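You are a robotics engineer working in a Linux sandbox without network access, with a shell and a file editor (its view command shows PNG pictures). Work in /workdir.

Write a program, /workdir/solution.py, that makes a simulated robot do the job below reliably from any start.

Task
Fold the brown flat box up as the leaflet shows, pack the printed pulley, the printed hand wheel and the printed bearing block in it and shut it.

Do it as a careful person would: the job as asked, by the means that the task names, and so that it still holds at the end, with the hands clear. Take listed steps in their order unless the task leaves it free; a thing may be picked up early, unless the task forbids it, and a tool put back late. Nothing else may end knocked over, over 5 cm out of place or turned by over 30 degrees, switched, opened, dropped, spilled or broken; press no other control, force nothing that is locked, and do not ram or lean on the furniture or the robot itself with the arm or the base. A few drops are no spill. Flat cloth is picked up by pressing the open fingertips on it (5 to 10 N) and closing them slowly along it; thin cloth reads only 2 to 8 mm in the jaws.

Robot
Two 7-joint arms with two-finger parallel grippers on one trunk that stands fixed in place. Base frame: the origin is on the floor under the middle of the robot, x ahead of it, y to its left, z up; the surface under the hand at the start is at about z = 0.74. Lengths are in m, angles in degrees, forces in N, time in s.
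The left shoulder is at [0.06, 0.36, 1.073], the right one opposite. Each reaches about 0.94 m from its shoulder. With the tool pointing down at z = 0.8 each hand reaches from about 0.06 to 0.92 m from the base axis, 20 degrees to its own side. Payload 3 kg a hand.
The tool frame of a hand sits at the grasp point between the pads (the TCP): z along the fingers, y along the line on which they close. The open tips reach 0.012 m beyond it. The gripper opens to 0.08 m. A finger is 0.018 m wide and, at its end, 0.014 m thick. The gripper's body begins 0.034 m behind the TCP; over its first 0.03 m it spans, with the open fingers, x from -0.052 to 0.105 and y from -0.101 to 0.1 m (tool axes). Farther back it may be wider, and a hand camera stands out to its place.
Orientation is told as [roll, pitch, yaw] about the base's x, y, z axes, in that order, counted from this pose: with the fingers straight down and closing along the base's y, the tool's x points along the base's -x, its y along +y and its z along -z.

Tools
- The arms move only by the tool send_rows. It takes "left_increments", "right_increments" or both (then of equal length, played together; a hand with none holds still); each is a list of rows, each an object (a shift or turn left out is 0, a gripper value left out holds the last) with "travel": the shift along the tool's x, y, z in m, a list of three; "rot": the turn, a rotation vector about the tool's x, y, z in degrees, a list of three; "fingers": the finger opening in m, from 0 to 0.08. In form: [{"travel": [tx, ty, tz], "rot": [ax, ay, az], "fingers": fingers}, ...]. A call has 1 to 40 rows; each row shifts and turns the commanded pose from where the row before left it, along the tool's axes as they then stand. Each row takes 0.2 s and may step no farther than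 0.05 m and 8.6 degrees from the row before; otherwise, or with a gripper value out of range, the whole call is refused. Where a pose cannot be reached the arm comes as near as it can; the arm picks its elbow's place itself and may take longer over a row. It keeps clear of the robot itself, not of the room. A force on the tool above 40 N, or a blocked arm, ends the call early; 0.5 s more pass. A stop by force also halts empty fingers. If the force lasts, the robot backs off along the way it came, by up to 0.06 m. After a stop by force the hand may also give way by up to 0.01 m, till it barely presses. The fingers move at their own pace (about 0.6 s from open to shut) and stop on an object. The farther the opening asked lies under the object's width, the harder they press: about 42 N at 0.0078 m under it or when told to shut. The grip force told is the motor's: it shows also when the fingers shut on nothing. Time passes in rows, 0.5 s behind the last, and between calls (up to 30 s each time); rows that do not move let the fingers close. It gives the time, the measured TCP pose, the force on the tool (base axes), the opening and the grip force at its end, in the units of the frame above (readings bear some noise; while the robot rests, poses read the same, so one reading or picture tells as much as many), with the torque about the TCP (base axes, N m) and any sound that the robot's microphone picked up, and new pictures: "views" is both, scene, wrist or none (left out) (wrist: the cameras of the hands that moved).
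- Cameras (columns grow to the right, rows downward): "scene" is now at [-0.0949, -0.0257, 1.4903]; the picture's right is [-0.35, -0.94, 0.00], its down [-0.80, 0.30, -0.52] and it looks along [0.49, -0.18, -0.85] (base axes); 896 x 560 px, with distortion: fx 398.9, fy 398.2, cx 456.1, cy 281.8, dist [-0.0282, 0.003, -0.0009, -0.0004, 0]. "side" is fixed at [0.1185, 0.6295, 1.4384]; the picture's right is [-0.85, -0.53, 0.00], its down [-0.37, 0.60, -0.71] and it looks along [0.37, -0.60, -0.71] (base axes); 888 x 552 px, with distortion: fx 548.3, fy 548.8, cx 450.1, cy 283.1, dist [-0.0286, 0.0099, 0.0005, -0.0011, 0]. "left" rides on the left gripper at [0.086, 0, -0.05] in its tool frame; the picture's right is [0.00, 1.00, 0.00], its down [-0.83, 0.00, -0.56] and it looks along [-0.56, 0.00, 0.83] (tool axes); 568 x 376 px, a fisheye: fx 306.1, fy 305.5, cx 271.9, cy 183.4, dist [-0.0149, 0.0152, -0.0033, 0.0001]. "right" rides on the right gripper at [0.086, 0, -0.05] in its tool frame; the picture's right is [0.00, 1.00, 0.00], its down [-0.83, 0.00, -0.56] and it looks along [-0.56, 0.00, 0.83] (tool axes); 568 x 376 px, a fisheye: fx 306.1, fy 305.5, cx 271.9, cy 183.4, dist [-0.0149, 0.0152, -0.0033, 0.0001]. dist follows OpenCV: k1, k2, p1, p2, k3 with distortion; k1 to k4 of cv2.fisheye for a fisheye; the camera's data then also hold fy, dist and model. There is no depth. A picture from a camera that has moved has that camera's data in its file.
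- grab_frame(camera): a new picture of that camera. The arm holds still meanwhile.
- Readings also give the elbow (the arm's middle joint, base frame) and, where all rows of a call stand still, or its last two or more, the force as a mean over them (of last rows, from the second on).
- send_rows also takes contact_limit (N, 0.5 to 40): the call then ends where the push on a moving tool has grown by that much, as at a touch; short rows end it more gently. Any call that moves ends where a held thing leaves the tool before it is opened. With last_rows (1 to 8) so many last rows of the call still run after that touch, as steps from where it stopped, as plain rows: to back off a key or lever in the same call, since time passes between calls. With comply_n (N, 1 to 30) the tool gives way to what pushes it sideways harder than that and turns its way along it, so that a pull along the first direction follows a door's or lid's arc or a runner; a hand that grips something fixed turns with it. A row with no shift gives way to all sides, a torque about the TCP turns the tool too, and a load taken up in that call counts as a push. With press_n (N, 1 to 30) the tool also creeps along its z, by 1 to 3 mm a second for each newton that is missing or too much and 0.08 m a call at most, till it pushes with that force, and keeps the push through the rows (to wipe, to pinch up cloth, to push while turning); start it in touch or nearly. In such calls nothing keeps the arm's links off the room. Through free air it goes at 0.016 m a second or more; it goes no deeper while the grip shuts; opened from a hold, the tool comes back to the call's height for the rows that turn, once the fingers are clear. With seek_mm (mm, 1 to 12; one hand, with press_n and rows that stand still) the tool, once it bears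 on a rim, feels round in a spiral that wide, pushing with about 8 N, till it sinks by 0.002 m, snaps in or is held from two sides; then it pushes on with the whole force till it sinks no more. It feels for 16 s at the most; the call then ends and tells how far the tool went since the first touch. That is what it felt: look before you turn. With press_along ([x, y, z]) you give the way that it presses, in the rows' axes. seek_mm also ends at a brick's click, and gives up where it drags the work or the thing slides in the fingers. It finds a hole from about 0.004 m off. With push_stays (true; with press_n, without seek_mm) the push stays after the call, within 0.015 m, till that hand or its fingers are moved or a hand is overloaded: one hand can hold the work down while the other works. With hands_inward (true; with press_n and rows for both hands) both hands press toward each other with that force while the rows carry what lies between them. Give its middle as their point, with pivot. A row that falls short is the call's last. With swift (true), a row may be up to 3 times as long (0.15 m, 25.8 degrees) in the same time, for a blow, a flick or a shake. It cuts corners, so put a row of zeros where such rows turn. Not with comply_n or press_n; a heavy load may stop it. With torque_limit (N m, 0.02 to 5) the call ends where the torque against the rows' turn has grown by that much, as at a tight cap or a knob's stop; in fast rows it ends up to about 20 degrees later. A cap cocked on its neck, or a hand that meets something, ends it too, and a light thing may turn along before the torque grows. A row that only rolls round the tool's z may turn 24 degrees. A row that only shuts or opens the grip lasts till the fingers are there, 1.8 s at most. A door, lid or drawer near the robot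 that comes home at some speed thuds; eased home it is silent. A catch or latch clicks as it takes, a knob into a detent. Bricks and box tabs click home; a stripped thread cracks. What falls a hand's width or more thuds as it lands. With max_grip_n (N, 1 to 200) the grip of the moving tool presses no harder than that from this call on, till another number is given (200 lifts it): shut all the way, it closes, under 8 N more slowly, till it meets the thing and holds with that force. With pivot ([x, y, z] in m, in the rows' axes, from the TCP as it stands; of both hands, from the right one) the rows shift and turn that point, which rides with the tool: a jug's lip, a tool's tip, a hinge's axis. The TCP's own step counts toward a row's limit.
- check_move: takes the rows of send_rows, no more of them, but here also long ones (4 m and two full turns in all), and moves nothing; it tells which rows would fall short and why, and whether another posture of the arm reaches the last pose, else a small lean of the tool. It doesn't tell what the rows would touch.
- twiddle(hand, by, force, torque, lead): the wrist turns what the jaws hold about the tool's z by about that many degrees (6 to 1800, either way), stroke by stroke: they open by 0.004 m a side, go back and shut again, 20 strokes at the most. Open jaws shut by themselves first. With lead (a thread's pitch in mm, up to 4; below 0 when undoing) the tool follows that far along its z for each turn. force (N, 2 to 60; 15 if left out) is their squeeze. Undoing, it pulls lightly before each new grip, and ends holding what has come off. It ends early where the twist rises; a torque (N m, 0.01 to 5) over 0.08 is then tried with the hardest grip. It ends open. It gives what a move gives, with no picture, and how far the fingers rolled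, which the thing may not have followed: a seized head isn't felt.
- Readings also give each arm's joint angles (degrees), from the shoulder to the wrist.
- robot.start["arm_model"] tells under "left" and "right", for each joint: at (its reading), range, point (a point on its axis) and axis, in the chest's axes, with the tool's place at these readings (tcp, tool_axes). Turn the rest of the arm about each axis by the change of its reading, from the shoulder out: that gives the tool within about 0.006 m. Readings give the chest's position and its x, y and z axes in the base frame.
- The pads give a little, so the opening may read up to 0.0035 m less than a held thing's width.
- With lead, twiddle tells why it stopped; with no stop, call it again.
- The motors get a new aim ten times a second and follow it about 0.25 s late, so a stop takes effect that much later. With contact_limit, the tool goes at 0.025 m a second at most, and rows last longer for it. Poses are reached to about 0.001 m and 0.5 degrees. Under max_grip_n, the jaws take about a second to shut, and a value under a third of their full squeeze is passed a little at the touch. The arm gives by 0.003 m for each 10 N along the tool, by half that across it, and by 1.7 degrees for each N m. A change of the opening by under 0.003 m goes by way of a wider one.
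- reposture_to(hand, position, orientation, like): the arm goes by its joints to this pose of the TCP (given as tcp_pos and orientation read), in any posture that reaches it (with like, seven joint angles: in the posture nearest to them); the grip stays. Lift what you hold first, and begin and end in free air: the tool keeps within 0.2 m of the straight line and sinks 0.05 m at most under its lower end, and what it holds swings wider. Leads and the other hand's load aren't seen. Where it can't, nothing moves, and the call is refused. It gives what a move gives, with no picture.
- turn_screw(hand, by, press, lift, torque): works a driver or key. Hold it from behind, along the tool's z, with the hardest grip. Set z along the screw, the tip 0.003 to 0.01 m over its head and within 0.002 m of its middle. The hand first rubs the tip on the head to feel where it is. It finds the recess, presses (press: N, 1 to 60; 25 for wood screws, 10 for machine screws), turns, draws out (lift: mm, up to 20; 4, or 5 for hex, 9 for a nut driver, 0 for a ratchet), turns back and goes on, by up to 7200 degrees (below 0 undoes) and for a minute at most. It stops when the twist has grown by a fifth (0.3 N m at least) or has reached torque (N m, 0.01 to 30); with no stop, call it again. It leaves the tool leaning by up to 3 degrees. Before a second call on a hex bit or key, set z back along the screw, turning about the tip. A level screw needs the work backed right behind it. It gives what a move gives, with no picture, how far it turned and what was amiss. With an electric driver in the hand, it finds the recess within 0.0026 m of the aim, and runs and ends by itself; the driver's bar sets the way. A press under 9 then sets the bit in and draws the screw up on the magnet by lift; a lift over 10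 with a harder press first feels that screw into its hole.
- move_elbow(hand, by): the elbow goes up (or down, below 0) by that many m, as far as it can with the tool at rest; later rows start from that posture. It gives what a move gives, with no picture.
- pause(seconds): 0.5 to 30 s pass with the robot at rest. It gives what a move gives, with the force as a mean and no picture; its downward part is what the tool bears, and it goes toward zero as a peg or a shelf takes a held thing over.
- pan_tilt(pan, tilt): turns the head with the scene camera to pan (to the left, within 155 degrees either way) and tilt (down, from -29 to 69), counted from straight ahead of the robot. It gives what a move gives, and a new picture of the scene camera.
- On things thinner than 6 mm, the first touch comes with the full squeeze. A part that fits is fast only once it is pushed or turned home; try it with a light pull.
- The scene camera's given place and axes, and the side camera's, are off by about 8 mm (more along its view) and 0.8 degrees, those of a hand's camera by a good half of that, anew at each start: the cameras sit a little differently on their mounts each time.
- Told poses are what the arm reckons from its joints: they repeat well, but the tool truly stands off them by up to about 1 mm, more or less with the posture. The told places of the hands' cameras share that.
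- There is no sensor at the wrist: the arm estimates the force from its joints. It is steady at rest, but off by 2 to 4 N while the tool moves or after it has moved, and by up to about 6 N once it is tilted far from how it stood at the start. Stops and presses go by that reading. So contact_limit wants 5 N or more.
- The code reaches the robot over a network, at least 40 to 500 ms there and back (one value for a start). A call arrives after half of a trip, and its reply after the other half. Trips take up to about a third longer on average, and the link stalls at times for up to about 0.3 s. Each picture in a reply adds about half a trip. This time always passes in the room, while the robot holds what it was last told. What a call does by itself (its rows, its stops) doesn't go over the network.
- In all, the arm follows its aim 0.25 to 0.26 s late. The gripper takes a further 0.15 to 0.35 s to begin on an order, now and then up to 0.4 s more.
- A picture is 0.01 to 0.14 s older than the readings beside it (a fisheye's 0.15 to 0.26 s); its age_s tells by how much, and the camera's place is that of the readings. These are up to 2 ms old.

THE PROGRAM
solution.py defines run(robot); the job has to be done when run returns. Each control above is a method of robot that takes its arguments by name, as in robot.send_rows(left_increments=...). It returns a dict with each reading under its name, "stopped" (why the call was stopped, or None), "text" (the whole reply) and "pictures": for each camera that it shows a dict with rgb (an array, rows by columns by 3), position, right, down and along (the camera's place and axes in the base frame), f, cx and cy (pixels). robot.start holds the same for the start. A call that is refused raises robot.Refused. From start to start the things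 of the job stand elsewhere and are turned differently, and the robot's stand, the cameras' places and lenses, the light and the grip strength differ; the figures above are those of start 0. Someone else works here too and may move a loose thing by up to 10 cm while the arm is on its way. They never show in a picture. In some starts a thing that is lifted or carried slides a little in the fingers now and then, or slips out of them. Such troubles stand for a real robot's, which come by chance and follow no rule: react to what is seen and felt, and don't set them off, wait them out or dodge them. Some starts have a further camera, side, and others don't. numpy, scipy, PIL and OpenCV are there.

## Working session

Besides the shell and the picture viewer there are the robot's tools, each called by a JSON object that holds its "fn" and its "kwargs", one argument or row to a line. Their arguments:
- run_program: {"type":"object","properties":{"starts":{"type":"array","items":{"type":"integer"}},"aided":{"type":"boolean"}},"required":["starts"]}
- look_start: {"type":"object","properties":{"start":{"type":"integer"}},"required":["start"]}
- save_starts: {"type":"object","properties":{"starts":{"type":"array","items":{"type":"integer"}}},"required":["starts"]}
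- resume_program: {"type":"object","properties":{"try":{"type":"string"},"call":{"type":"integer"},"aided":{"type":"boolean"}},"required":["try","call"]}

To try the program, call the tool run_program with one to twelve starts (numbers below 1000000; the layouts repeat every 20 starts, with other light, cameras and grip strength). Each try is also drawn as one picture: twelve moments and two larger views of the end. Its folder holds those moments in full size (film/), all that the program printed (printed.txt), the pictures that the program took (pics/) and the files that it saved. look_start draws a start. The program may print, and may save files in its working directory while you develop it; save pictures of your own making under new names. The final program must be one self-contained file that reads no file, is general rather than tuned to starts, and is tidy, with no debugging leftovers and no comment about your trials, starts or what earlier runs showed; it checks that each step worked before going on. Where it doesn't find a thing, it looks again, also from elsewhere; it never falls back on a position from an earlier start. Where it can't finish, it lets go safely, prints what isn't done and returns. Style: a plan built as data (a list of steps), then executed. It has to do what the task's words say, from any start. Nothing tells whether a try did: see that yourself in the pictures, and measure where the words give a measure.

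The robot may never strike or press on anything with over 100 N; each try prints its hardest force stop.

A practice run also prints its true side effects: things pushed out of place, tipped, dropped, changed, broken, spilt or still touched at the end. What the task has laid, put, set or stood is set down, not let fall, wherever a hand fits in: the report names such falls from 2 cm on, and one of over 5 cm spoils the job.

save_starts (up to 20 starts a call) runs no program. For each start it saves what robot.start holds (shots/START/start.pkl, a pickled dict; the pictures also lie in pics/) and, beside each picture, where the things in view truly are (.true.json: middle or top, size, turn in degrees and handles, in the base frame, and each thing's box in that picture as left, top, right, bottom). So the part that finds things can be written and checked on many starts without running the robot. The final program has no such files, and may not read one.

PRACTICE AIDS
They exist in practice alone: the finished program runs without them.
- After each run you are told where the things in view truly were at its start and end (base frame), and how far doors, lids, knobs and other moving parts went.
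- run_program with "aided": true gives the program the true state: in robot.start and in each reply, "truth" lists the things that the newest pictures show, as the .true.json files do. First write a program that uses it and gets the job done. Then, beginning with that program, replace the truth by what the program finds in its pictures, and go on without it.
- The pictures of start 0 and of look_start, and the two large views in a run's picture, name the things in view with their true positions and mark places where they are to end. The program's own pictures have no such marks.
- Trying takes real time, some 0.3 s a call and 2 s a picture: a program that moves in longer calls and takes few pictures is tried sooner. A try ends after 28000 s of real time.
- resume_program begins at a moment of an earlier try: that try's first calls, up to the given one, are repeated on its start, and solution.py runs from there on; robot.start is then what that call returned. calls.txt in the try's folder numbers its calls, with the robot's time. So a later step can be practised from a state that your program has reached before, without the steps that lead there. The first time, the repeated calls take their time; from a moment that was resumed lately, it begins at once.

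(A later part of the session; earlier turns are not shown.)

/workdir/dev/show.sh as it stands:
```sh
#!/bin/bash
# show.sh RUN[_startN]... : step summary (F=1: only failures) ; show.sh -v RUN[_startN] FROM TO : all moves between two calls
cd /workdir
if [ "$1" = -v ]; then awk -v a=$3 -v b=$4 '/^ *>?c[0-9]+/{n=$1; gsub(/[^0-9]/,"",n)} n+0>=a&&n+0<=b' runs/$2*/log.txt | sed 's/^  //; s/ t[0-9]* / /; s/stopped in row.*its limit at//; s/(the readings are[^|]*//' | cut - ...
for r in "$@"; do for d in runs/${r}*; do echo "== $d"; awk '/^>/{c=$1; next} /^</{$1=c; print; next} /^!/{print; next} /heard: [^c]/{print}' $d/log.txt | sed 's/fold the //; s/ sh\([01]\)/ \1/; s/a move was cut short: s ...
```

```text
truly, at the start (base frame, m): brown flat box middle [0.504, 0.071, 0.741], turned 24.0 degrees; printed pulley middle [0.504, -0.215, 0.75], turned 12.0 degrees; brown flat box inside top [0.504, 0.073, 0.743], turned 24.0 degrees; printed hand wheel middle [0.642, -0.23, 0.75], turned -98.0 degrees; printed bearing block middle [0.632, -0.155, 0.75], turned 180.0 degrees; brown flat box back wall middle [0.458, 0.179, 0.741], turned to -0.0 degrees (shut 90.0, open 0.0); brown flat box right back ear middle [0.561, 0.223, 0.741], turned to 0.0 degrees (shut 90.0, open 0.0); brown flat box right side middle [0.607, 0.116, 0.741], turned to -0.0 degrees (shut 90.0, open 0.0); cloth tray middle [0.6, -0.46, 0.76], turned -90.0 degrees; brown flat box left back ear middle [0.355, 0.134, 0.741], turned to 0.0 degrees (shut 90.0, open 0.0); brown flat box lid middle [0.413, 0.281, 0.741], turned to -0.0 degrees (shut 90.0, open 0.0); brown flat box left side middle [0.402, 0.026, 0.741], turned to 0.0 degrees (shut 90.0, open 0.0); brown flat box right lid wing middle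 [0.505, 0.325, 0.741], turned to 0.0 degrees (shut 90.0, open 0.0); brown flat box front wall middle [0.551, -0.036, 0.741], turned to -0.0 degrees (shut 90.0, open 0.0); brown flat box left lid wing middle [0.318, 0.244, 0.741], turned to 0.0 degrees (shut 90.0, open 0.0); brown flat box right front ear middle [0.654, 0.008, 0.741], turned to -0.0 degrees (shut 90.0, open 0.0)
truly, at the end (base frame, m): brown flat box middle [0.472, -0.072, 0.741], turned 0.0 degrees; printed pulley middle [0.429, -0.047, 0.753], turned 7.0 degrees; brown flat box inside top [0.472, -0.071, 0.743], turned 0.0 degrees; printed hand wheel middle [0.511, -0.048, 0.753], turned -149.0 degrees; printed bearing block middle [0.47, -0.103, 0.753], turned 179.0 degrees; brown flat box wall top middle [0.472, -0.161, 0.793], turned to 88.0 degrees (shut 90.0, open 0.0); brown flat box right front ear middle [0.529, -0.161, 0.767], turned to 89.6 degrees (shut 90.0, open 0.0); brown flat box front wall middle [0.472, -0.164, 0.767], turned to 89.4 degrees (shut 90.0, open 0.0); brown flat box inner wall middle [0.472, -0.157, 0.768], turned to 91.2 degrees (shut 90.0, open 0.0); brown flat box lid flap middle [0.472, -0.153, 0.765], turned to 85.8 degrees (shut 90.0, open 0.0); cloth tray middle [0.6, -0.46, 0.76], turned -90.0 degrees; brown flat box left front ear middle [0.414, -0.16, 0.767], turned to 89.6 degrees (shut 90.0, open 0.0); brown flat box right side middle [0.559, -0.073, 0.767], turned to 89.6 degrees (shut 90.0, open 0.0); brown flat box lid middle [0.472, -0.066, 0.789], turned to 94.0 degrees (shut 90.0, open 0.0); brown flat box right lid wing middle [0.553, -0.069, 0.769], turned to 92.1 degrees (shut 90.0, open 0.0); brown flat box left lid wing middle [0.391, -0.068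, 0.769], turned to 91.5 degrees (shut 90.0, open 0.0)
truly, parts that move: brown flat box back wall turns from 90 (shut) to 0 (open) degrees: -0 at the start, -1.9 to 90.5 on the way, 88.1 at the end; brown flat box right back ear turns from 90 (shut) to 0 (open) degrees: 0 at the start, -7.5 to 150.1 on the way, 90.2 at the end; brown flat box right side turns from 90 (shut) to 0 (open) degrees: -0 at the start, -0 to 138.2 on the way, 89.6 at the end; brown flat box left back ear turns from 90 (shut) to 0 (open) degrees: 0 at the start, -7 to 150.2 on the way, 89.5 at the end; brown flat box lid turns from 90 (shut) to 0 (open) degrees: -0 at the start, -1.3 to 94 on the way, 94 at the end; brown flat box left side turns from 90 (shut) to 0 (open) degrees: 0 at the start, 0 to 138 on the way, 89.3 at the end; brown flat box right lid wing turns from 90 (shut) to 0 (open) degrees: 0 at the start, 0 to 156.2 on the way, 92.1 at the end; brown flat box front wall turns from 90 (shut) to 0 (open) degrees: -0 at the start, -0 to 90.6 on the way, 89.4 at the end
The box is folded, packed and shut.

start 132: the program ran to its end; ended at 783 s after 441 calls; force stops 0; side effects: none; picture: runs/064_start132/film.png
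truly, at the start (base frame, m): brown flat box middle [0.413, 0.177, 0.741], turned 12.0 degrees; printed pulley middle [0.363, -0.192, 0.75], turned -153.0 degrees; brown flat box inside top [0.413, 0.178, 0.743], turned 12.0 degrees; printed hand wheel middle [0.459, -0.192, 0.75], turned -171.0 degrees; printed bearing block middle [0.547, -0.089, 0.75], turned -57.0 degrees; box leaflet middle [0.805, 0.195, 0.873], turned -82.0 degrees; brown flat box right side middle [0.523, 0.199, 0.741], turned to 0.0 degrees (shut 90.0, open 0.0); brown flat box right back ear middle [0.499, 0.314, 0.741], turned to 0.0 degrees (shut 90.0, open 0.0); cloth tray middle [0.55, -0.41, 0.76], turned -90.0 degrees; brown flat box right front ear middle [0.547, 0.084, 0.741], turned to -0.0 degrees (shut 90.0, open 0.0); brown flat box inner wall middle [0.448, 0.006, 0.741], turned to 0.0 degrees (shut 90.0, open 0.0); brown flat box right lid wing middle [0.466, 0.425, 0.741], turned to 0.0 degrees (shut 90.0, open 0.0); brown flat box wall top middle [0.443, 0.033, 0.741], turned to -0.0 degrees (shut 90.0, open 0.0); brown flat box back wall middle [0.389, 0.291, 0.741], turned to -0.0 degrees (shut 90.0, open 0.0); brown flat box front wall middle [0.437, 0.062, 0.741], turned to -0.0 degrees (shut 90.0, open 0.0); brown flat box lid middle [0.366, 0.401, 0.741], turned to -0.0 degrees (shut 90.0, open 0.0)
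truly, at the end (base frame, m): brown flat box middle [0.463, 0.239, 0.741], turned 0.0 degrees; printed pulley middle [0.426, 0.268, 0.753], turned -156.0 degrees; brown flat box inside top [0.463, 0.24, 0.743], turned 0.0 degrees; printed hand wheel middle [0.503, 0.263, 0.753], turned -173.0 degrees; printed bearing block middle [0.511, -0.025, 0.758], turned 1.0 degrees; brown flat box lid flap middle [0.463, 0.535, 0.877], turned to -1.3 degrees (shut 90.0, open 0.0); brown flat box wall top middle [0.462, 0.15, 0.793], turned to 88.3 degrees (shut 90.0, open 0.0); brown flat box right lid wing middle [0.565, 0.448, 0.819], turned to 0.2 degrees (shut 90.0, open 0.0); brown flat box inner wall middle [0.462, 0.154, 0.768], turned to 90.9 degrees (shut 90.0, open 0.0); brown flat box front wall middle [0.462, 0.147, 0.767], turned to 89.4 degrees (shut 90.0, open 0.0); brown flat box lid middle [0.463, 0.445, 0.817], turned to 0.9 degrees (shut 90.0, open 0.0); brown flat box left front ear middle [0.405, 0.15, 0.767], turned to 89.6 degrees (shut 90.0, open 0.0); brown flat box right front ear middle [0.52, 0.15, 0.767], turned to 89.6 degrees (shut 90.0, open 0.0); brown flat box left side middle [0.376, 0.239, 0.767], turned to 89.1 degrees (shut 90.0, open 0.0); brown flat box right side middle [0.549, 0.238, 0.767], turned to 89.2 degrees (shut 90.0, open 0.0); brown flat box left back ear middle [0.404, 0.328, 0.767], turned to 87.7 degrees (shut 90.0, open 0.0)
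truly, parts that move: brown flat box right side turns from 90 (shut) to 0 (open) degrees: 0 at the start, 0 to 140.3 on the way, 89.2 at the end; brown flat box right back ear turns from 90 (shut) to 0 (open) degrees: 0 at the start, -11.9 to 151.3 on the way, 87.9 at the end; brown flat box right front ear turns from 90 (shut) to 0 (open) degrees: -0 at the start, -11.9 to 150.7 on the way, 89.6 at the end; brown flat box inner wall turns from 90 (shut) to 0 (open) degrees: 0 at the start, -0.7 to 106.7 on the way, 90.9 at the end; brown flat box right lid wing turns from 90 (shut) to 0 (open) degrees: 0 at the start, 0 to 0.2 on the way, 0.2 at the end; brown flat box wall top turns from 90 (shut) to 0 (open) degrees: -0 at the start, -1 to 98.3 on the way, 88.3 at the end; brown flat box back wall turns from 90 (shut) to 0 (open) degrees: -0 at the start, -1.2 to 33.5 on the way, 32.9 at the end; brown flat box front wall turns from 90 (shut) to 0 (open) degrees: -0 at the start, -0.7 to 90.9 on the way, 89.4 at the end
pack the bearing block: the bearing block is not in the jaws
pack the bearing block: the bearing block is not in the jaws
Not done: pack the bearing block; make room for the wings; lay the lid back; fold the far wing in; fold the near wing in; make room for the lid; fold the flap in; shut the lid

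start 135: the program ran to its end; ended at 1318 s after 568 calls; force stops 1, the hardest at 40 N; side effects: none; picture: runs/064_start135/film.png
truly, at the start (base frame, m): brown flat box middle [0.527, 0.221, 0.741], turned 29.0 degrees; printed pulley middle [0.451, -0.059, 0.75], turned 36.0 degrees; brown flat box inside top [0.526, 0.222, 0.743], turned 29.0 degrees; printed hand wheel middle [0.526, -0.152, 0.75], turned 12.0 degrees; printed bearing block middle [0.608, -0.09, 0.75], turned -23.0 degrees; cloth tray middle [0.65, -0.36, 0.76], turned -90.0 degrees; brown flat box back wall middle [0.471, 0.323, 0.741], turned to -0.0 degrees (shut 90.0, open 0.0); brown flat box right back ear middle [0.569, 0.377, 0.741], turned to 0.0 degrees (shut 90.0, open 0.0); brown flat box right side middle [0.626, 0.275, 0.741], turned to -0.0 degrees (shut 90.0, open 0.0); brown flat box left back ear middle [0.373, 0.269, 0.741], turned to 0.0 degrees (shut 90.0, open 0.0); brown flat box left side middle [0.429, 0.167, 0.741], turned to 0.0 degrees (shut 90.0, open 0.0); brown flat box lid middle [0.417, 0.422, 0.741], turned to -0.0 degrees (shut 90.0, open 0.0); brown flat box front wall middle [0.584, 0.118, 0.741], turned to -0.0 degrees (shut 90.0, open 0.0); brown flat box right lid wing middle [0.504, 0.474, 0.741], turned to 0.0 degrees (shut 90.0, open 0.0); brown flat box right front ear middle [0.682, 0.172, 0.741], turned to -0.0 degrees (shut 90.0, open 0.0); brown flat box wall top middle [0.598, 0.093, 0.741], turned to -0.0 degrees (shut 90.0, open 0.0)
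truly, at the end (base frame, m): brown flat box middle [0.468, -0.011, 0.741], turned 0.0 degrees; printed pulley middle [0.427, 0.015, 0.753], turned 36.0 degrees; brown flat box inside top [0.468, -0.009, 0.743], turned 0.0 degrees; printed hand wheel middle [0.505, 0.015, 0.753], turned 8.0 degrees; printed bearing block middle [0.465, -0.042, 0.753], turned 0.0 degrees; cloth tray middle [0.65, -0.36, 0.76], turned -90.0 degrees; brown flat box wall top middle [0.469, -0.1, 0.793], turned to 88.5 degrees (shut 90.0, open 0.0); brown flat box right front ear middle [0.526, -0.099, 0.767], turned to 89.6 degrees (shut 90.0, open 0.0); brown flat box front wall middle [0.469, -0.103, 0.767], turned to 89.4 degrees (shut 90.0, open 0.0); brown flat box inner wall middle [0.469, -0.096, 0.768], turned to 90.7 degrees (shut 90.0, open 0.0); brown flat box lid flap middle [0.469, -0.091, 0.765], turned to 85.3 degrees (shut 90.0, open 0.0); brown flat box left front ear middle [0.411, -0.1, 0.767], turned to 89.6 degrees (shut 90.0, open 0.0); brown flat box right side middle [0.555, -0.011, 0.767], turned to 89.6 degrees (shut 90.0, open 0.0); brown flat box right lid wing middle [0.55, -0.006, 0.769], turned to 91.8 degrees (shut 90.0, open 0.0); brown flat box lid middle [0.468, -0.004, 0.789], turned to 94.5 degrees (shut 90.0, open 0.0); brown flat box left lid wing middle [0.387, -0.007, 0.769], turned to 93.5 degrees (shut 90.0, open 0.0)
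truly, parts that move: brown flat box back wall turns from 90 (shut) to 0 (open) degrees: -0 at the start, -1.6 to 90.5 on the way, 87.7 at the end; brown flat box right back ear turns from 90 (shut) to 0 (open) degrees: 0 at the start, -10.8 to 151.3 on the way, 89.6 at the end; brown flat box right side turns from 90 (shut) to 0 (open) degrees: -0 at the start, -0 to 139.8 on the way, 89.6 at the end; brown flat box left back ear turns from 90 (shut) to 0 (open) degrees: 0 at the start, -12.4 to 150.5 on the way, 89.5 at the end; brown flat box left side turns from 90 (shut) to 0 (open) degrees: 0 at the start, 0 to 140.6 on the way, 89.8 at the end; brown flat box lid turns from 90 (shut) to 0 (open) degrees: -0 at the start, -2.5 to 94.5 on the way, 94.5 at the end; brown flat box front wall turns from 90 (shut) to 0 (open) degrees: -0 at the start, -0.1 to 90.8 on the way, 89.4 at the end; brown flat box right lid wing turns from 90 (shut) to 0 (open) degrees: 0 at the start, -0.1 to 155.2 on the way, 91.8 at the end
The box is folded, packed and shut.

start 138: the program ran to its end; ended at 1170 s after 556 calls; force stops 0; side effects: none; picture: runs/064_start138/film.png
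truly, at the start (base frame, m): brown flat box middle [0.398, 0.236, 0.741], turned 6.0 degrees; printed pulley middle [0.562, -0.146, 0.75], turned -159.0 degrees; brown flat box inside top [0.398, 0.238, 0.743], turned 6.0 degrees; printed hand wheel middle [0.374, -0.085, 0.75], turned -14.0 degrees; printed bearing block middle [0.326, -0.181, 0.75], turned -1.0 degrees; brown flat box right side middle [0.51, 0.248, 0.741], turned to 0.0 degrees (shut 90.0, open 0.0); brown flat box right back ear middle [0.497, 0.364, 0.741], turned to 0.0 degrees (shut 90.0, open 0.0); box leaflet middle [0.809, 0.218, 0.873], turned -91.0 degrees; brown flat box right front ear middle [0.523, 0.131, 0.741], turned to -0.0 degrees (shut 90.0, open 0.0); brown flat box back wall middle [0.386, 0.353, 0.741], turned to -0.0 degrees (shut 90.0, open 0.0); brown flat box right lid wing middle [0.475, 0.478, 0.741], turned to 0.0 degrees (shut 90.0, open 0.0); brown flat box front wall middle [0.411, 0.12, 0.741], turned to -0.0 degrees (shut 90.0, open 0.0); brown flat box lid middle [0.374, 0.464, 0.741], turned to 0.0 degrees (shut 90.0, open 0.0); brown flat box wall top middle [0.414, 0.091, 0.741], turned to -0.0 degrees (shut 90.0, open 0.0); brown flat box inner wall middle [0.417, 0.063, 0.741], turned to 0.0 degrees (shut 90.0, open 0.0); cloth tray middle [0.55, -0.36, 0.76], turned -90.0 degrees
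truly, at the end (base frame, m): brown flat box middle [0.47, -0.015, 0.741], turned -1.0 degrees; printed pulley middle [0.431, 0.013, 0.753], turned -165.0 degrees; brown flat box inside top [0.47, -0.013, 0.743], turned -1.0 degrees; printed hand wheel middle [0.51, 0.011, 0.753], turned -21.0 degrees; printed bearing block middle [0.47, -0.044, 0.753], turned -1.0 degrees; cloth tray middle [0.55, -0.36, 0.76], turned -90.0 degrees; brown flat box wall top middle [0.469, -0.103, 0.793], turned to 89.7 degrees (shut 90.0, open 0.0); brown flat box right front ear middle [0.527, -0.104, 0.767], turned to 89.6 degrees (shut 90.0, open 0.0); brown flat box front wall middle [0.469, -0.107, 0.767], turned to 89.4 degrees (shut 90.0, open 0.0); brown flat box inner wall middle [0.469, -0.099, 0.767], turned to 89.5 degrees (shut 90.0, open 0.0); brown flat box lid flap middle [0.469, -0.095, 0.765], turned to 85.8 degrees (shut 90.0, open 0.0); brown flat box left front ear middle [0.412, -0.103, 0.767], turned to 89.6 degrees (shut 90.0, open 0.0); brown flat box right side middle [0.557, -0.016, 0.767], turned to 89.6 degrees (shut 90.0, open 0.0); brown flat box right lid wing middle [0.551, -0.011, 0.769], turned to 93.1 degrees (shut 90.0, open 0.0); brown flat box lid middle [0.47, -0.008, 0.789], turned to 94.0 degrees (shut 90.0, open 0.0); tray panel middle [0.705, -0.59, 0.765], turned -90.0 degrees
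truly, parts that move: brown flat box right side turns from 90 (shut) to 0 (open) degrees: 0 at the start, 0 to 142.4 on the way, 89.6 at the end; brown flat box right back ear turns from 90 (shut) to 0 (open) degrees: 0 at the start, -17.4 to 151.5 on the way, 90 at the end; brown flat box right front ear turns from 90 (shut) to 0 (open) degrees: -0 at the start, -17.4 to 150.4 on the way, 89.6 at the end; brown flat box back wall turns from 90 (shut) to 0 (open) degrees: -0 at the start, -0.9 to 90.5 on the way, 88.1 at the end; brown flat box right lid wing turns from 90 (shut) to 0 (open) degrees: 0 at the start, 0 to 157.6 on the way, 93.1 at the end; brown flat box front wall turns from 90 (shut) to 0 (open) degrees: -0 at the start, -2.1 to 90.7 on the way, 89.4 at the end; brown flat box lid turns from 90 (shut) to 0 (open) degrees: 0 at the start, -2.5 to 94 on the way, 94 at the end; brown flat box wall top turns from 90 (shut) to 0 (open) degrees: -0 at the start, -1 to 97.9 on the way, 89.7 at the end
The box is folded, packed and shut.
```

```bash
cd /workdir; cp dev/steps.py dev/steps_B1.py; cp dev/plan.py dev/plan_B1.py; F=1 dev/show.sh 064 | cut -c1-170; grep -h "REST" runs/064*/log.txt | cut -c1-100; grep -h "ok raise the back" runs/064*/log.txt | cut -c1-130; grep -h -B1 -A0 "STOP" runs/064*/log.txt | grep -v "as much as was" | grep STOP | cut -c1-200
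```

```text
== runs/064_start120
! The box is folded, packed and shut.
== runs/064_start122
! The box is folded, packed and shut.
== runs/064_start123
! pack the hand wheel: the hand wheel is not in the jaws
>c341 FAIL pack the hand wheel 0.97 (0.459 0.117 0) err[-2 0] -0.0 top=96/90 part [-37 -137] true [-37 -138 10]
! The box is folded, packed and shut.
== runs/064_start125
! far side up: something on the table has been moved
>c77 FAIL far side up 0.97 (0.499 0.131 1) err[1 2] -0.7 Rs=-0/0
! far side up: something on the table has been moved
>c90 FAIL far side up 0.97 (0.499 0.131 1) err[1 2] -0.7 Rs=-0/0
! raise the back wall: something on the table has been moved
>c319 FAIL raise the back wall 0.90 (0.489 0.132 7) err[0 1] -0.1
! raise the back wall: something on the table has been moved
>c331 FAIL raise the back wall 0.90 (0.489 0.132 7) err[-0 1] -0.2
! raise the back wall: something on the table has been moved
>c342 FAIL raise the back wall 0.91 (0.489 0.132 7) err[0 1] -0.1
! Not done: raise the back wall; pack the pulley; pack the hand wheel; pack the bearing block; make room for the wings; lay the lid back; far wing in;
== runs/064_start126
! The box is folded, packed and shut.
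== runs/064_start127
! The box is folded, packed and shut.
== runs/064_start128
! The box is folded, packed and shut.
== runs/064_start129
! The box is folded, packed and shut.
== runs/064_start131
! The box is folded, packed and shut.
== runs/064_start132
! pack the bearing block: the bearing block is not in the jaws
>c357 FAIL pack the bearing block 0.82 (0.455 0.158 0) err[1 -1] -0.0 Rfe=83/90 part [9 -106] true [3 -109 18]
>c374 FAIL pack the bearing block 0.85 (0.442 0.227 0) err[-0 -1] -0.3 Rfe=83/90 part [7 -103] true [0 -108 18]
! pack the bearing block: the bearing block is not in the jaws
>c392 FAIL pack the bearing block 0.97 (0.462 0.240 -0) err[1 -1] 0.3 part [57 -263] true [50 -264 18]
! Not done: pack the bearing block; make room for the wings; lay the lid back; far wing in; fold the near wing in; make room for the lid; fold the fla
== runs/064_start135
! The box is folded, packed and shut.
== runs/064_start138
! The box is folded, packed and shut.
  c537 t1159 REST  | 
  c552 t1193 REST  | 
  c589 t1134 REST  | 
  c550 t1128 REST  | 
  c575 t1178 REST  | 
  c558 t1044 REST  | 
  c561 t1014 REST  | 
  c526 t959 REST  | 
  c546 t1251 REST  | 
  c536 t1111 REST  | 
< ok raise the back wall sh0.92 (0.463 0.115 1) err[-1 1] 0.4 in=95/90
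< ok raise the back wall sh0.91 (0.440 0.131 5) err[-1 -0] -0.4 top=74/89
< ok raise the back wall sh0.93 (0.458 0.117 0) err[-1 -0] -0.3 top=96/90
< ok raise the back wall sh0.90 (0.450 0.181 1) err[1 -0] -0.2 
< ok raise the back wall sh0.92 (0.423 0.219 1) err[1 -0] -0.2 
< ok raise the back wall sh0.89 (0.453 0.178 2) err[-1 0] -0.6 
< ok raise the back wall sh0.92 (0.447 0.122 1) err[-0 -1] 0.4 top=96/90
< ok raise the back wall sh0.89 (0.450 0.117 5) err[1 1] -0.4 
< ok raise the back wall sh0.90 (0.455 0.157 0) err[1 -0] -0.3 
< ok raise the back wall sh0.90 (0.449 0.216 5) err[0 1] -0.6 
< ok raise the back wall sh0.90 (0.447 0.157 6) err[1 -0] -0.1 top=84/90
  c269 t579 double_front R[0.2 -79.0 17.1] e[0.0 0.0 0.0] F[-0 -0 1] w31.0 STOP stopped in row 4 (right hand): the held thing left the tool; the commanded pose is now the measured one | Lfe=92 Rfe=92 
  c264 t516 curl_front R[0.1 -86.8 47.4] e[0.0 0.0 0.0] F[1 -1 4] w23.0 STOP stopped in row 1 (right hand): the held thing left the tool; the commanded pose is now the measured one | Rfe=90 fw=90 in=5
  c349 t683 carry R[-2.5 -63.7 77.2] e[0.0 0.0 0.0] F[-0 -1 -2] STOP stopped in row 16 (right hand): the held thing left the tool; the commanded pose is now the measured one | part=[-37 -138 10] t0
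  c281 t582 double_front R[1.4 -78.4 21.9] e[0.0 0.0 0.0] F[1 0 0] w32.5 STOP stopped in row 4 (right hand): the held thing left the tool; the commanded pose is now the measured one | box=[1 -2 0] y-0
  c265 t502 double_front R[1.4 -78.5 24.2] e[0.0 0.0 0.0] F[2 -3 0] w29.9 STOP stopped in row 3 (right hand): the held thing left the tool; the commanded pose is now the measured one | box=[-1 -1 2] y
  c267 t489 curl_front R[0.3 -88.7 50.7] e[0.0 0.0 0.0] F[-1 -0 0] w38.5 STOP stopped in row 2 (right hand): the held thing left the tool; the commanded pose is now the measured one | Lfe=92 Ls=86 Rfe
  c244 t456 curl_front R[0.7 -88.4 51.6] e[0.0 0.0 0.0] F[3 -1 7] w23.2 STOP stopped in row 2 (right hand): the held thing left the tool; the commanded pose is now the measured one | Lfe=93 Ls=87 Rfe=
  c256 t472 double_front R[0.1 -88.4 16.0] e[0.0 0.0 0.0] F[1 1 2] w8.8/38 STOP stopped in row 6 (left hand): the force on the tool passed its limit at 40 N (the readings are from after the stop); the
  c261 t469 curl_front R[0.5 -87.5 50.4] e[0.0 0.0 0.0] F[-2 1 4] w23.6 STOP stopped in row 2 (right hand): the held thing left the tool; the commanded pose is now the measured one | Ls=86 Rs=86 box=[
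  c365 t655 carry R[3.9 -47.2 77.2] e[0.0 0.0 0.0] F[-1 0 -1] STOP stopped in row 19 (right hand): the held thing left the tool; the commanded pose is now the measured one | part=[2 -108 18] t90
  c552 t1272 tuck_flap R[0.0 -84.5 60.2] e[0.0 0.0 0.0] F[0 -3 4] w14.0 STOP stopped in row 3 (right hand): the force on the tool passed its limit at 40 N (the readings are from after the stop); the c
  c252 t528 curl_front R[0.6 -87.1 45.8] e[0.0 0.0 0.0] F[-1 1 6] w23.7 STOP stopped in row 2 (right hand): the held thing left the tool; the commanded pose is now the measured one | Ls=90 Rs=90 fw=85
```

```bash
cd /workdir && n=$(grep -n "pack the bearing block" runs/064_start132/log.txt | head -1 | cut -d: -f1); sed -n "$n,\$p" runs/064_start132/log.txt | cut -c1-200 | head -60; grep -B3 "moved" runs/064_start125/log.txt | cut -c1-160; sed -n '/^class Picture/,/^def /p' dev/vision.py; sed -n '/^class Table/,$p' dev/vision.py
```

```text
>c357 t641 pack the bearing block J1 [-29 21]
  c358 t644 carry R[91.0 -246.5 61.6] e[-0.4 -0.3 -0.4] F[-0 -1 -1] w64.0  | part=[91 -247 10] t0
  c361 t646 carry R[90.8 -245.6 31.6] e[-0.2 -0.3 -0.4] F[-0 -0 0] w64.0  | 
  c362 t648 carry R[90.2 -245.0 9.3] e[-0.7 0.3 -0.7] F[-0 -0 -0] w64.0  | 
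  c363 t650 carry R[90.3 -245.0 9.4] e[-0.7 0.3 -0.6] F[0 0 -0] w35.0/44  | 
  c364 t651 carry R[90.3 -245.7 24.3] e[-0.7 -0.4 -0.7] F[-1 -0 -3] w35.0/44  | part=[91 -247 25] t0
  c365 t655 carry R[3.9 -47.2 77.2] e[0.0 0.0 0.0] F[-1 0 -1] STOP stopped in row 19 (right hand): the held thing left the tool; the commanded pose is now the measured one | part=[2 -108 18] t90
  c366 t656 carry L[95.2 342.4 219.6] e[0.1 -0.3 -0.3] F[0 0 -1]  | 
  c367 t657 carry R[-1.1 -30.3 77.8] e[0.9 -0.3 -0.2] F[0 -1 -0]  | 
! pack the bearing block: the bearing block is not in the jaws
  c368 t660 let_go L[95.3 342.1 230.3] e[0.1 -0.3 0.7] F[1 0 -1] R[-1.0 -30.4 201.1] e[0.1 -0.1 1.1] F[-0 0 -2]  | 
  c369 t663 rest L[95.6 341.7 220.4] e[0.5 -0.8 0.4] F[1 -1 -1] R[95.3 -458.1 219.2] e[1.4 -0.6 -0.8] F[-1 0 -1]  | 
  c372 t668 view R[6.6 -19.6 180.9] e[-0.2 -0.0 0.9] F[-2 -1 -1] w79.4  | box=[1 -1 0] y-0 t0 part=[3 -109 18] t90
< FAIL pack the bearing block sh0.82 (0.455 0.158 0) err[1 -1] -0.0 Rfe=83/90 part [9 -106] true [3 -109 18]
>c374 t669 pack the bearing block J1 [-29 27]
  c375 t671 carry R[8.8 -104.8 62.7] e[0.1 0.7 0.7] F[-2 -1 -1] w63.5  | 
  c378 t673 carry R[11.9 -104.4 33.3] e[-0.5 0.9 1.3] F[-1 -1 -1] w63.5  | 
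  c379 t675 carry R[12.2 -105.3 10.2] e[-0.2 0.0 0.2] F[-2 -0 -0] w63.5  | 
  c380 t680 carry R[12.4 -105.3 10.3] e[0.0 -0.0 0.3] F[-3 -1 -0] w28.9/44  | box=[-5 -9 1] y5 t0 in=91 part=[3 -111 18] t90
  c381 t682 carry R[12.3 -105.1 25.6] e[-0.1 0.2 0.6] F[-1 -1 -3] w28.9/44  | box=[-5 -9 15] y5 t0 part=[3 -111 33] t90
  c382 t685 carry R[-2.3 -29.7 78.3] e[-0.3 0.3 0.3] F[-0 -1 -3] w28.9/44  | box=[-13 68 69] y1 t0 part=[-12 -35 86] t90
  c383 t686 carry R[-2.0 -29.7 36.7] e[0.0 0.3 0.7] F[-2 -1 -1] w28.9/44  | box=[-13 68 27] y1 t0 part=[-12 -35 44] t90
  c384 t688 carry R[-2.7 -29.9 12.8] e[-0.7 0.1 0.3] F[-1 -1 -2] w28.9/44  | box=[-14 68 3] y1 t0 part=[-12 -35 20] t90
  c385 t689 carry R[-2.7 -29.8 13.8] e[-0.7 0.2 1.3] F[-1 -1 -1] w40.9  | box=[-13 68 0] y-0 t0 part=[-12 -39 18] t90
  c386 t690 carry R[-2.0 -30.1 91.0] e[0.0 -0.1 1.0] F[-2 0 -2] w40.9  | 
  c387 t694 rest L[94.9 342.7 219.7] e[-0.0 0.3 -0.3] F[1 -0 -2] R[96.7 -457.3 219.4] e[2.4 0.3 -0.6] F[-1 1 -1]  | 
  c390 t699 view R[-4.9 -35.0 181.0] e[-0.9 -0.2 1.0] F[-2 -1 -1] w80.0  | box=[-0 -1 0] y-0 t0 part=[0 -108 18] t90
< FAIL pack the bearing block sh0.85 (0.442 0.227 0) err[-0 -1] -0.3 Rfe=83/90 part [7 -103] true [0 -108 18]
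>c392 t700 pack the bearing block J1 [-29 34]
  c393 t704 carry R[7.3 -102.8 63.8] e[-0.1 0.1 1.8] F[-2 1 -2] w64.0  | 
  c396 t706 carry R[8.8 -105.5 33.5] e[-1.1 0.4 1.5] F[-2 -1 -1] w64.0  | 
  c397 t708 carry R[9.4 -104.8 11.1] e[-0.5 1.1 1.1] F[-2 -2 0] w64.0  | 
  c398 t714 carry R[9.4 -104.6 11.1] e[-0.5 1.3 1.1] F[-2 -2 -1] w28.9/43  | box=[-0 -7 1] y-0 t0 part=[0 -110 18] t90
  c399 t715 carry R[9.0 -105.9 25.9] e[-0.9 -0.0 0.9] F[-2 -2 -4] w28.9/45  | box=[-0 -8 15] y-0 t0 part=[0 -111 33] t90
  c400 t718 carry R[76.4 -246.9 45.0] e[-0.3 0.4 0.0] F[-1 0 -3] w28.9/43  | box=[66 -149 33] y1 t1 part=[68 -252 52] t90
  c401 t719 carry R[77.0 -246.8 36.6] e[0.3 0.5 0.6] F[-1 -0 -2] w28.9/44  | box=[67 -149 25] y1 t1 part=[69 -252 43] t90
  c402 t721 carry R[76.6 -246.4 11.2] e[-0.1 0.8 1.7] F[-0 0 0] w28.9/44  | box=[66 -148 1] y1 t0 part=[68 -251 18] t90
  c403 t722 carry R[76.6 -246.5 10.1] e[-0.1 0.7 0.6] F[-0 -1 -1] w40.9  | box=[66 -148 0] y1 t0 part=[68 -252 18] t90 top=88
  c404 t724 carry R[76.2 -247.1 90.2] e[-0.5 0.1 0.2] F[-0 -1 -1] w40.9  | 
  c405 t727 rest L[109.3 272.4 220.0] e[-0.0 -0.2 0.0] F[1 -0 -1] R[106.9 -527.3 219.8] e[1.6 0.1 -0.2] F[-2 0 -2]  | 
  c409 t733 slide R[-87.0 -28.9 85.1] e[1.5 1.1 1.6] F[-1 -1 -1] w35.0  | box=[-0 -1 0] y0 t0 part=[0 -105 18] t90
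  c411 t734 slide R[-85.6 -28.9 35.3] e[1.7 1.1 1.8] F[-2 -1 1] w35.0  | 
  c412 t736 grip_card R[-85.3 -28.9 35.0] e[2.1 1.1 1.5] F[-2 -0 0] w2.3/44  | box=[2 -2 1] y0 t0
  c413 t740 slide R[-131.9 133.5 34.9] e[2.9 1.0 1.4] F[-1 0 -2] w2.3/44  | box=[-44 160 1] y-1 t0
  c414 t741 slide R[-84.5 -29.0 35.0] e[2.8 1.0 1.5] F[-1 0 -2] w35.2  | box=[3 -1 0] y0 t0 part=[51 -265 18] t90
  c415 t742 slide R[-86.3 -29.0 85.7] e[2.2 1.0 2.2] F[0 -2 -2] w35.2  | 
  c416 t746 rest L[90.1 259.9 220.1] e[0.1 -0.1 0.1] F[0 0 -1] R[90.4 -540.5 220.5] e[0.4 -0.5 0.5] F[0 0 -1]  | 
  c420 t752 view R[-10.0 -42.8 176.7] e[-1.3 -0.2 -3.3] F[-1 -0 -0] w80.0  | 
  c423 t757 rest R[89.8 -539.9 220.3] e[-0.2 0.1 0.3] F[-1 0 -3]  | 
  c426 t762 carry R[56.8 -263.4 61.6] e[0.7 -0.1 -0.4] F[-1 -0 0] w63.5  | box=[1 -0 0] y-0 t0 part=[49 -264 18] t90
  c429 t764 carry R[59.2 -263.7 31.0] e[0.6 -0.4 -1.0] F[-1 -0 -1] w63.5  | 
  c430 t766 carry R[59.8 -264.0 9.6] e[1.2 -0.7 -0.4] F[-1 -1 0] w63.5  | 
  c431 t767 carry R[59.9 -264.0 9.7] e[1.3 -0.7 -0.3] F[-1 -1 0] w19.4/44  | 
! pack the bearing block: the bearing block is not in the jaws
  c432 t768 let_go R[59.9 -264.0 9.7] e[0.0 0.0 0.0] F[-1 -1 -0] w64.0  | 
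  c433 t771 let_go L[88.4 260.8 229.5] e[0.2 -0.0 -0.6] F[-0 -1 -0] R[59.7 -264.1 139.4] e[-0.2 -0.1 -0.3] F[-1 1 -1] w64.0  | 
  c434 t774 rest L[88.9 260.7 219.7] e[0.7 -0.0 -0.3] F[1 -1 -1] R[86.9 -539.8 219.1] e[-1.2 -0.5 -0.9] F[-0 1 -1]  | 
  c438 t780 view R[-11.5 -41.9 178.1] e[-0.6 0.5 -1.9] F[-1 -1 -1] w80.0  | box=[1 -1 0] y0 t0 part=[50 -264 18] t90
< FAIL pack the bearing block sh0.97 (0.462 0.240 -0) err[1 -1] 0.3  part [57 -263] true [50 -264 18]
  c441 t783 let_go L[86.8 260.8 230.2] e[0.1 0.4 0.6] F[0 -0 -2] R[-11.2 -42.4 199.8] e[-0.1 -0.1 -0.2] F[-2 0 -3] w80.0  | 
< ok make room for the far side sh0.97 (0.498 0.131 1) err[2 2] -0.7 
>c77 t138 fold the far side up J1 [-47 7]
  c78 t143 fold_side R[-26.2 -43.9 31.7] e[-1.2 1.1 1.7] F[2 2 1] L[157.1 50.0 99.2] e[-0.4 -0.0 -0.8] F[-2 -1 -1]  | box=[2 2 0] y-1 t0
! fold the far side up: something on the table has been moved
--
< FAIL fold the far side up sh0.97 (0.499 0.131 1) err[1 2] -0.7 Rs=-0/0
>c90 t162 fold the far side up J1 [-43 7]
  c91 t166 fold_side R[-23.7 -44.2 31.1] e[1.3 0.8 1.1] F[0 -0 1] L[156.7 49.5 100.1] e[-0.8 -0.5 0.1] F[-1 0 -1]  | box=[1 2 0] y-1 t0
! fold the far side up: something on the table has been moved
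--
< ok roll the front wall over and lock it sh0.95 (0.488 0.132 7) err[1 1] -0.2 
>c319 t600 raise the back wall J1 [-58 -24]
  c320 t605 raise_back R[-0.4 -86.2 81.1] e[-0.4 0.8 1.1] F[1 1 0] L[0.5 363.5 142.9] e[0.5 -0.3 1.1] F[-2 2 -0] w60.7  | box=[1 1 1] y-0 t0
! raise the back wall: something on the table has been moved
--
< FAIL raise the back wall sh0.90 (0.489 0.132 7) err[0 1] -0.1 
>c331 t624 raise the back wall J1 [-55 -25]
  c332 t629 raise_back R[-1.2 -85.8 81.3] e[-1.2 1.2 1.3] F[2 2 1] L[-0.1 363.9 141.4] e[-0.1 0.1 -0.4] F[-4 2 -1] w60.3  | box=[0 1 1] y-0 t0
! raise the back wall: something on the table has been moved
--
< FAIL raise the back wall sh0.90 (0.489 0.132 7) err[-0 1] -0.2 
>c342 t647 raise the back wall J1 [-53 -21]
  c343 t651 raise_back R[-2.1 -86.9 80.8] e[-2.1 0.1 0.8] F[2 1 0] L[-0.3 363.2 141.4] e[-0.3 -0.6 -0.5] F[-2 3 0] w60.7  | box=[-0 1 1] y-0 t0
! raise the back wall: something on the table has been moved
class Picture:
    """A picture with its camera. Colours are told against the table's, which takes the light's cast out."""

    def __init__(self, camera, data, mounts, around):
        self.camera, self.data, self.mounts = camera, data, mounts
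        self.shape = data['rgb'].shape[:2]
        light = np.log(cv2.GaussianBlur(data['rgb'].astype(np.float32), (0, 0), 0.6) + 4)
        self.colour = np.dstack([light[..., 0] - light[..., 2], light[..., 1] - light[..., 2], light[..., 1]])
        near = self.flatten(self.colour, Grid(np.add(around, -0.3), np.add(around, 0.3), 0.006)).reshape(-1, 3)
        near = near[np.isfinite(near[:, 0])]
        if len(near) < 200:
            raise Trouble('the table is out of view')
        table = near[near[:, 0] < np.percentile(near[:, 0], 25)]
        for _ in range(3):
            table = near[(np.abs(near - np.median(table, axis=0)) < [0.07, 0.05, 0.4]).all(axis=1)]
        self.colour -= np.median(table, axis=0)

    def project(self, points, mount=None):
        data, mount = self.data, self.mounts[self.camera] if mount is None else mount
        seen = (points - data['position']) @ np.array([data['right'], data['down'], data['along']]).T
        x, y, z = np.moveaxis((seen - mount[:3]) @ Rotation.from_rotvec(mount[3:]).as_matrix(), -1, 0)
        k = data['dist']
        if data['model'] == 'fisheye':
            r = np.hypot(x, y) + 1e-9
            t = np.minimum(np.arctan2(r, z), 1.5)
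            scale = t * np.polyval([k[3], k[2], k[1], k[0], 1], t * t) / r
            u, v = x * scale, y * scale
        else:
            a, b = x / np.maximum(z, 0.05), y / np.maximum(z, 0.05)
            r2 = np.minimum(a * a + b * b, 4)
            scale = np.polyval([k[4], k[1], k[0], 1], r2)
            u = a * scale + 2 * k[2] * a * b + k[3] * (r2 + 2 * a * a)
            v = b * scale + k[2] * (r2 + 2 * b * b) + 2 * k[3] * a * b
        return np.stack([data['f'] * u + data['cx'], data['fy'] * v + data['cy']], axis=-1)

    @staticmethod
    def sample(layer, pixels, outside=np.nan):
        pixels = pixels.astype(np.float32)
        return cv2.remap(layer, pixels[..., 0], pixels[..., 1], cv2.INTER_LINEAR, borderValue=(outside,) * 3)

    def flatten(self, layer, grid, z=0.0):
        """A layer of the picture as seen from straight above, on a level at this height."""
        return self.sample(layer, self.project(np.dstack([grid.xy, np.full(grid.xy.shape[:2], TABLE_Z + z)])))

    def cardness(self):
        """From -1 on the table to 1 on card; 0 on what is too gaudy or too white for either."""
        warm, green, bright = np.moveaxis(self.colour, -1, 0)
        plain = (np.abs(green - 0.6 * warm) < 0.2) & (warm < 1.3) & ((warm > 0.35) | (bright < 0.4))
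        return np.clip((warm - 0.36) / 0.1, -1, 1) * plain

    def card(self):
        warm, green = self.colour[..., 0], self.colour[..., 1]
        return ((np.abs(warm - 0.62) < 0.2) & (np.abs(green - 0.6 * warm) < 0.1)).astype(np.uint8)

    def bare(self):
        warm, green, bright = np.moveaxis(cv2.GaussianBlur(self.colour, (0, 0), 1), -1, 0)
        return ((np.abs(warm) < 0.075) & (np.abs(green) < 0.06) & (np.abs(bright + 0.25) < 0.7)).astype(np.float32)

    def shade(self, part):
        """The pixels that have a part's colour."""
        warm, green = self.colour[..., 0], self.colour[..., 1]
        return {'teal': (warm < -0.2) & (green > -0.05), 'red': (warm - 1.65 * green > 0.42) & (green < 0.3),
                'yellow': (green > 0.62) & (warm > 0.8)}[part.colour].astype(np.float32)

    def cover(self, rims):
        """Where the panels hide the table."""
        mask = np.zeros(self.shape, np.uint8)
        for rim in rims.values():
            faces = np.round(self.project(rim) * 16).astype(np.int32)
            for outline in (faces[0], faces[1], faces.mean(axis=0).astype(np.int32)):
                cv2.fillPoly(mask, [outline], 1, shift=4)
        return mask.astype(np.float32)

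    def edges(self, rims, search):
        """Measures the edge of the card wherever the model has one against the table.

        Gives the model's points (as indices), the outward directions, the measured places along these, and how
        many points were tried."""
        points = np.concatenate(list(rims.values()), axis=1)
        ahead = np.concatenate([np.roll(rim, -1, axis=1) for rim in rims.values()], axis=1)
        faces = self.project(points)
        tangent = self.project(ahead[0]) - faces[0]
        length = np.linalg.norm(tangent, axis=1)
        index = np.tile(np.flatnonzero(length > 0.6), 2)
        tangent = tangent[index] / length[index, None]
        normal = tangent[:, ::-1] * [1, -1] * np.repeat([1, -1], len(index) // 2)[:, None]
        face = (((faces[1] - faces[0])[index] * normal).sum(axis=1) > 0).astype(int)
        pixel = faces[face, index]
        beyond = pixel[:, None] + normal[:, None] * np.array([1.8, 3.5, 6])[:, None]
        free = (self.sample(self.cover(rims), beyond, 1) < 0.25).all(axis=1)
        index, face, pixel, normal, tangent = (a[free] for a in (index, face, pixel, normal, tangent))
        if not len(index):
            return (face, index), normal, np.zeros(0), 0
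        distance = np.linalg.norm(points[0].mean(axis=0) - self.data['position'])
        reach = max(2, round(search * self.data['f'] / distance))
        steps = np.arange(-2 * reach - 7, 2 * reach + 8) / 2
        line = pixel[:, None] + normal[:, None] * steps[:, None]
        warm = np.mean([self.sample(self.colour[..., 0], line + tangent[:, None] * s) for s in (-1, 0, 1)], axis=0)
        windows = np.lib.stride_tricks.sliding_window_view(np.clip(np.nan_to_num(warm, nan=0.3), -0.1, 0.65), 15, axis=1)
        inside, outside = windows[..., :4].mean(axis=2), windows[..., -4:].mean(axis=2)
        best = (windows[..., :7].mean(axis=2) - windows[..., -7:].mean(axis=2)).argmax(axis=1)
        rows = np.arange(len(best))
        inside, outside, window = inside[rows, best], outside[rows, best], windows[rows, best]
        share = (window[:, 3:-3] - outside[:, None]) / np.maximum(inside - outside, 0.1)[:, None]
        offset = steps[best + 7] + (share.sum(axis=1) - 4.5) / 2
        good = (inside > 0.42) & (outside < 0.32) & (inside - outside > 0.22) & (np.abs(offset) < reach + 1)
        return (face[good], index[good]), normal[good], ((pixel * normal).sum(axis=1) + offset)[good], len(good)


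class Grid:
    """Squares on the table: rows run along x, columns along y."""

    def __init__(self, low, high, size):
        self.size = size
        self.x, self.y = (np.arange(a, b, size) for a, b in zip(low, high))
        self.xy = np.stack(np.meshgrid(self.x, self.y, indexing='ij'), axis=-1)

    def read(self, layer, xy):
        """A layer's values at these places."""
        index = np.round((np.asarray(xy) - self.xy[0, 0]) / self.size).astype(int)
        return layer[tuple(np.moveaxis(np.clip(index, 0, np.array(layer.shape) - 1), -1, 0))]


def search_box(picture, near, reach, turn, angles, shapes):
class Table:
    """What the scene camera shows: the parts, and the table top as far as nothing but they and the box lie on it."""

    def __init__(self, scene, box, angles):
        hidden = cv2.dilate(scene.cover(folded(box, angles)), np.ones((9, 9), np.uint8))
        top = (scene.flatten(np.maximum(scene.bare(), hidden), ROOM) > 0.5).astype(np.uint8)
        labels = cv2.connectedComponents(cv2.morphologyEx(top, cv2.MORPH_OPEN, np.ones((3, 3), np.uint8)))[1]
        top = (labels == ROOM.read(labels, box.xy)).astype(np.uint8)
        near = cv2.dilate(top, np.ones((19, 19), np.uint8))
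        places = {name: find_part(scene, part, ROOM, near) for name, part in PARTS.items()}
        self.parts = {name: place for name, place in places.items() if place}
        for name in self.parts:
            blot = cv2.dilate(scene.shade(PARTS[name]), np.ones((11, 11), np.uint8))
            top |= (scene.flatten(blot, ROOM) > 0.5) & (np.linalg.norm(ROOM.xy - self.parts[name].xy, axis=2) < 0.07)
        self.top = cv2.morphologyEx(top, cv2.MORPH_CLOSE, np.ones((5, 5), np.uint8))

    def gap(self, points, name):
        """How near these points come to a part; below 0 they reach into it."""
        part, local = PARTS[name], self.parts[name].local(points)
        if part.length == part.width:
            return np.linalg.norm(local, axis=-1).min() - part.width / 2
        return (np.abs(local) - (part.length / 2, part.width / 2)).max(axis=-1).min()

    def room(self, points, but):
        """How near these points come to any part but one."""
        return min([self.gap(points, name) for name in self.parts if name != but] + [1.0])


def outline_of(part):
    return (CIRCLE if part.length == part.width else np.clip(2 * CIRCLE, -1, 1)) * (part.length / 2, part.width / 2)
```

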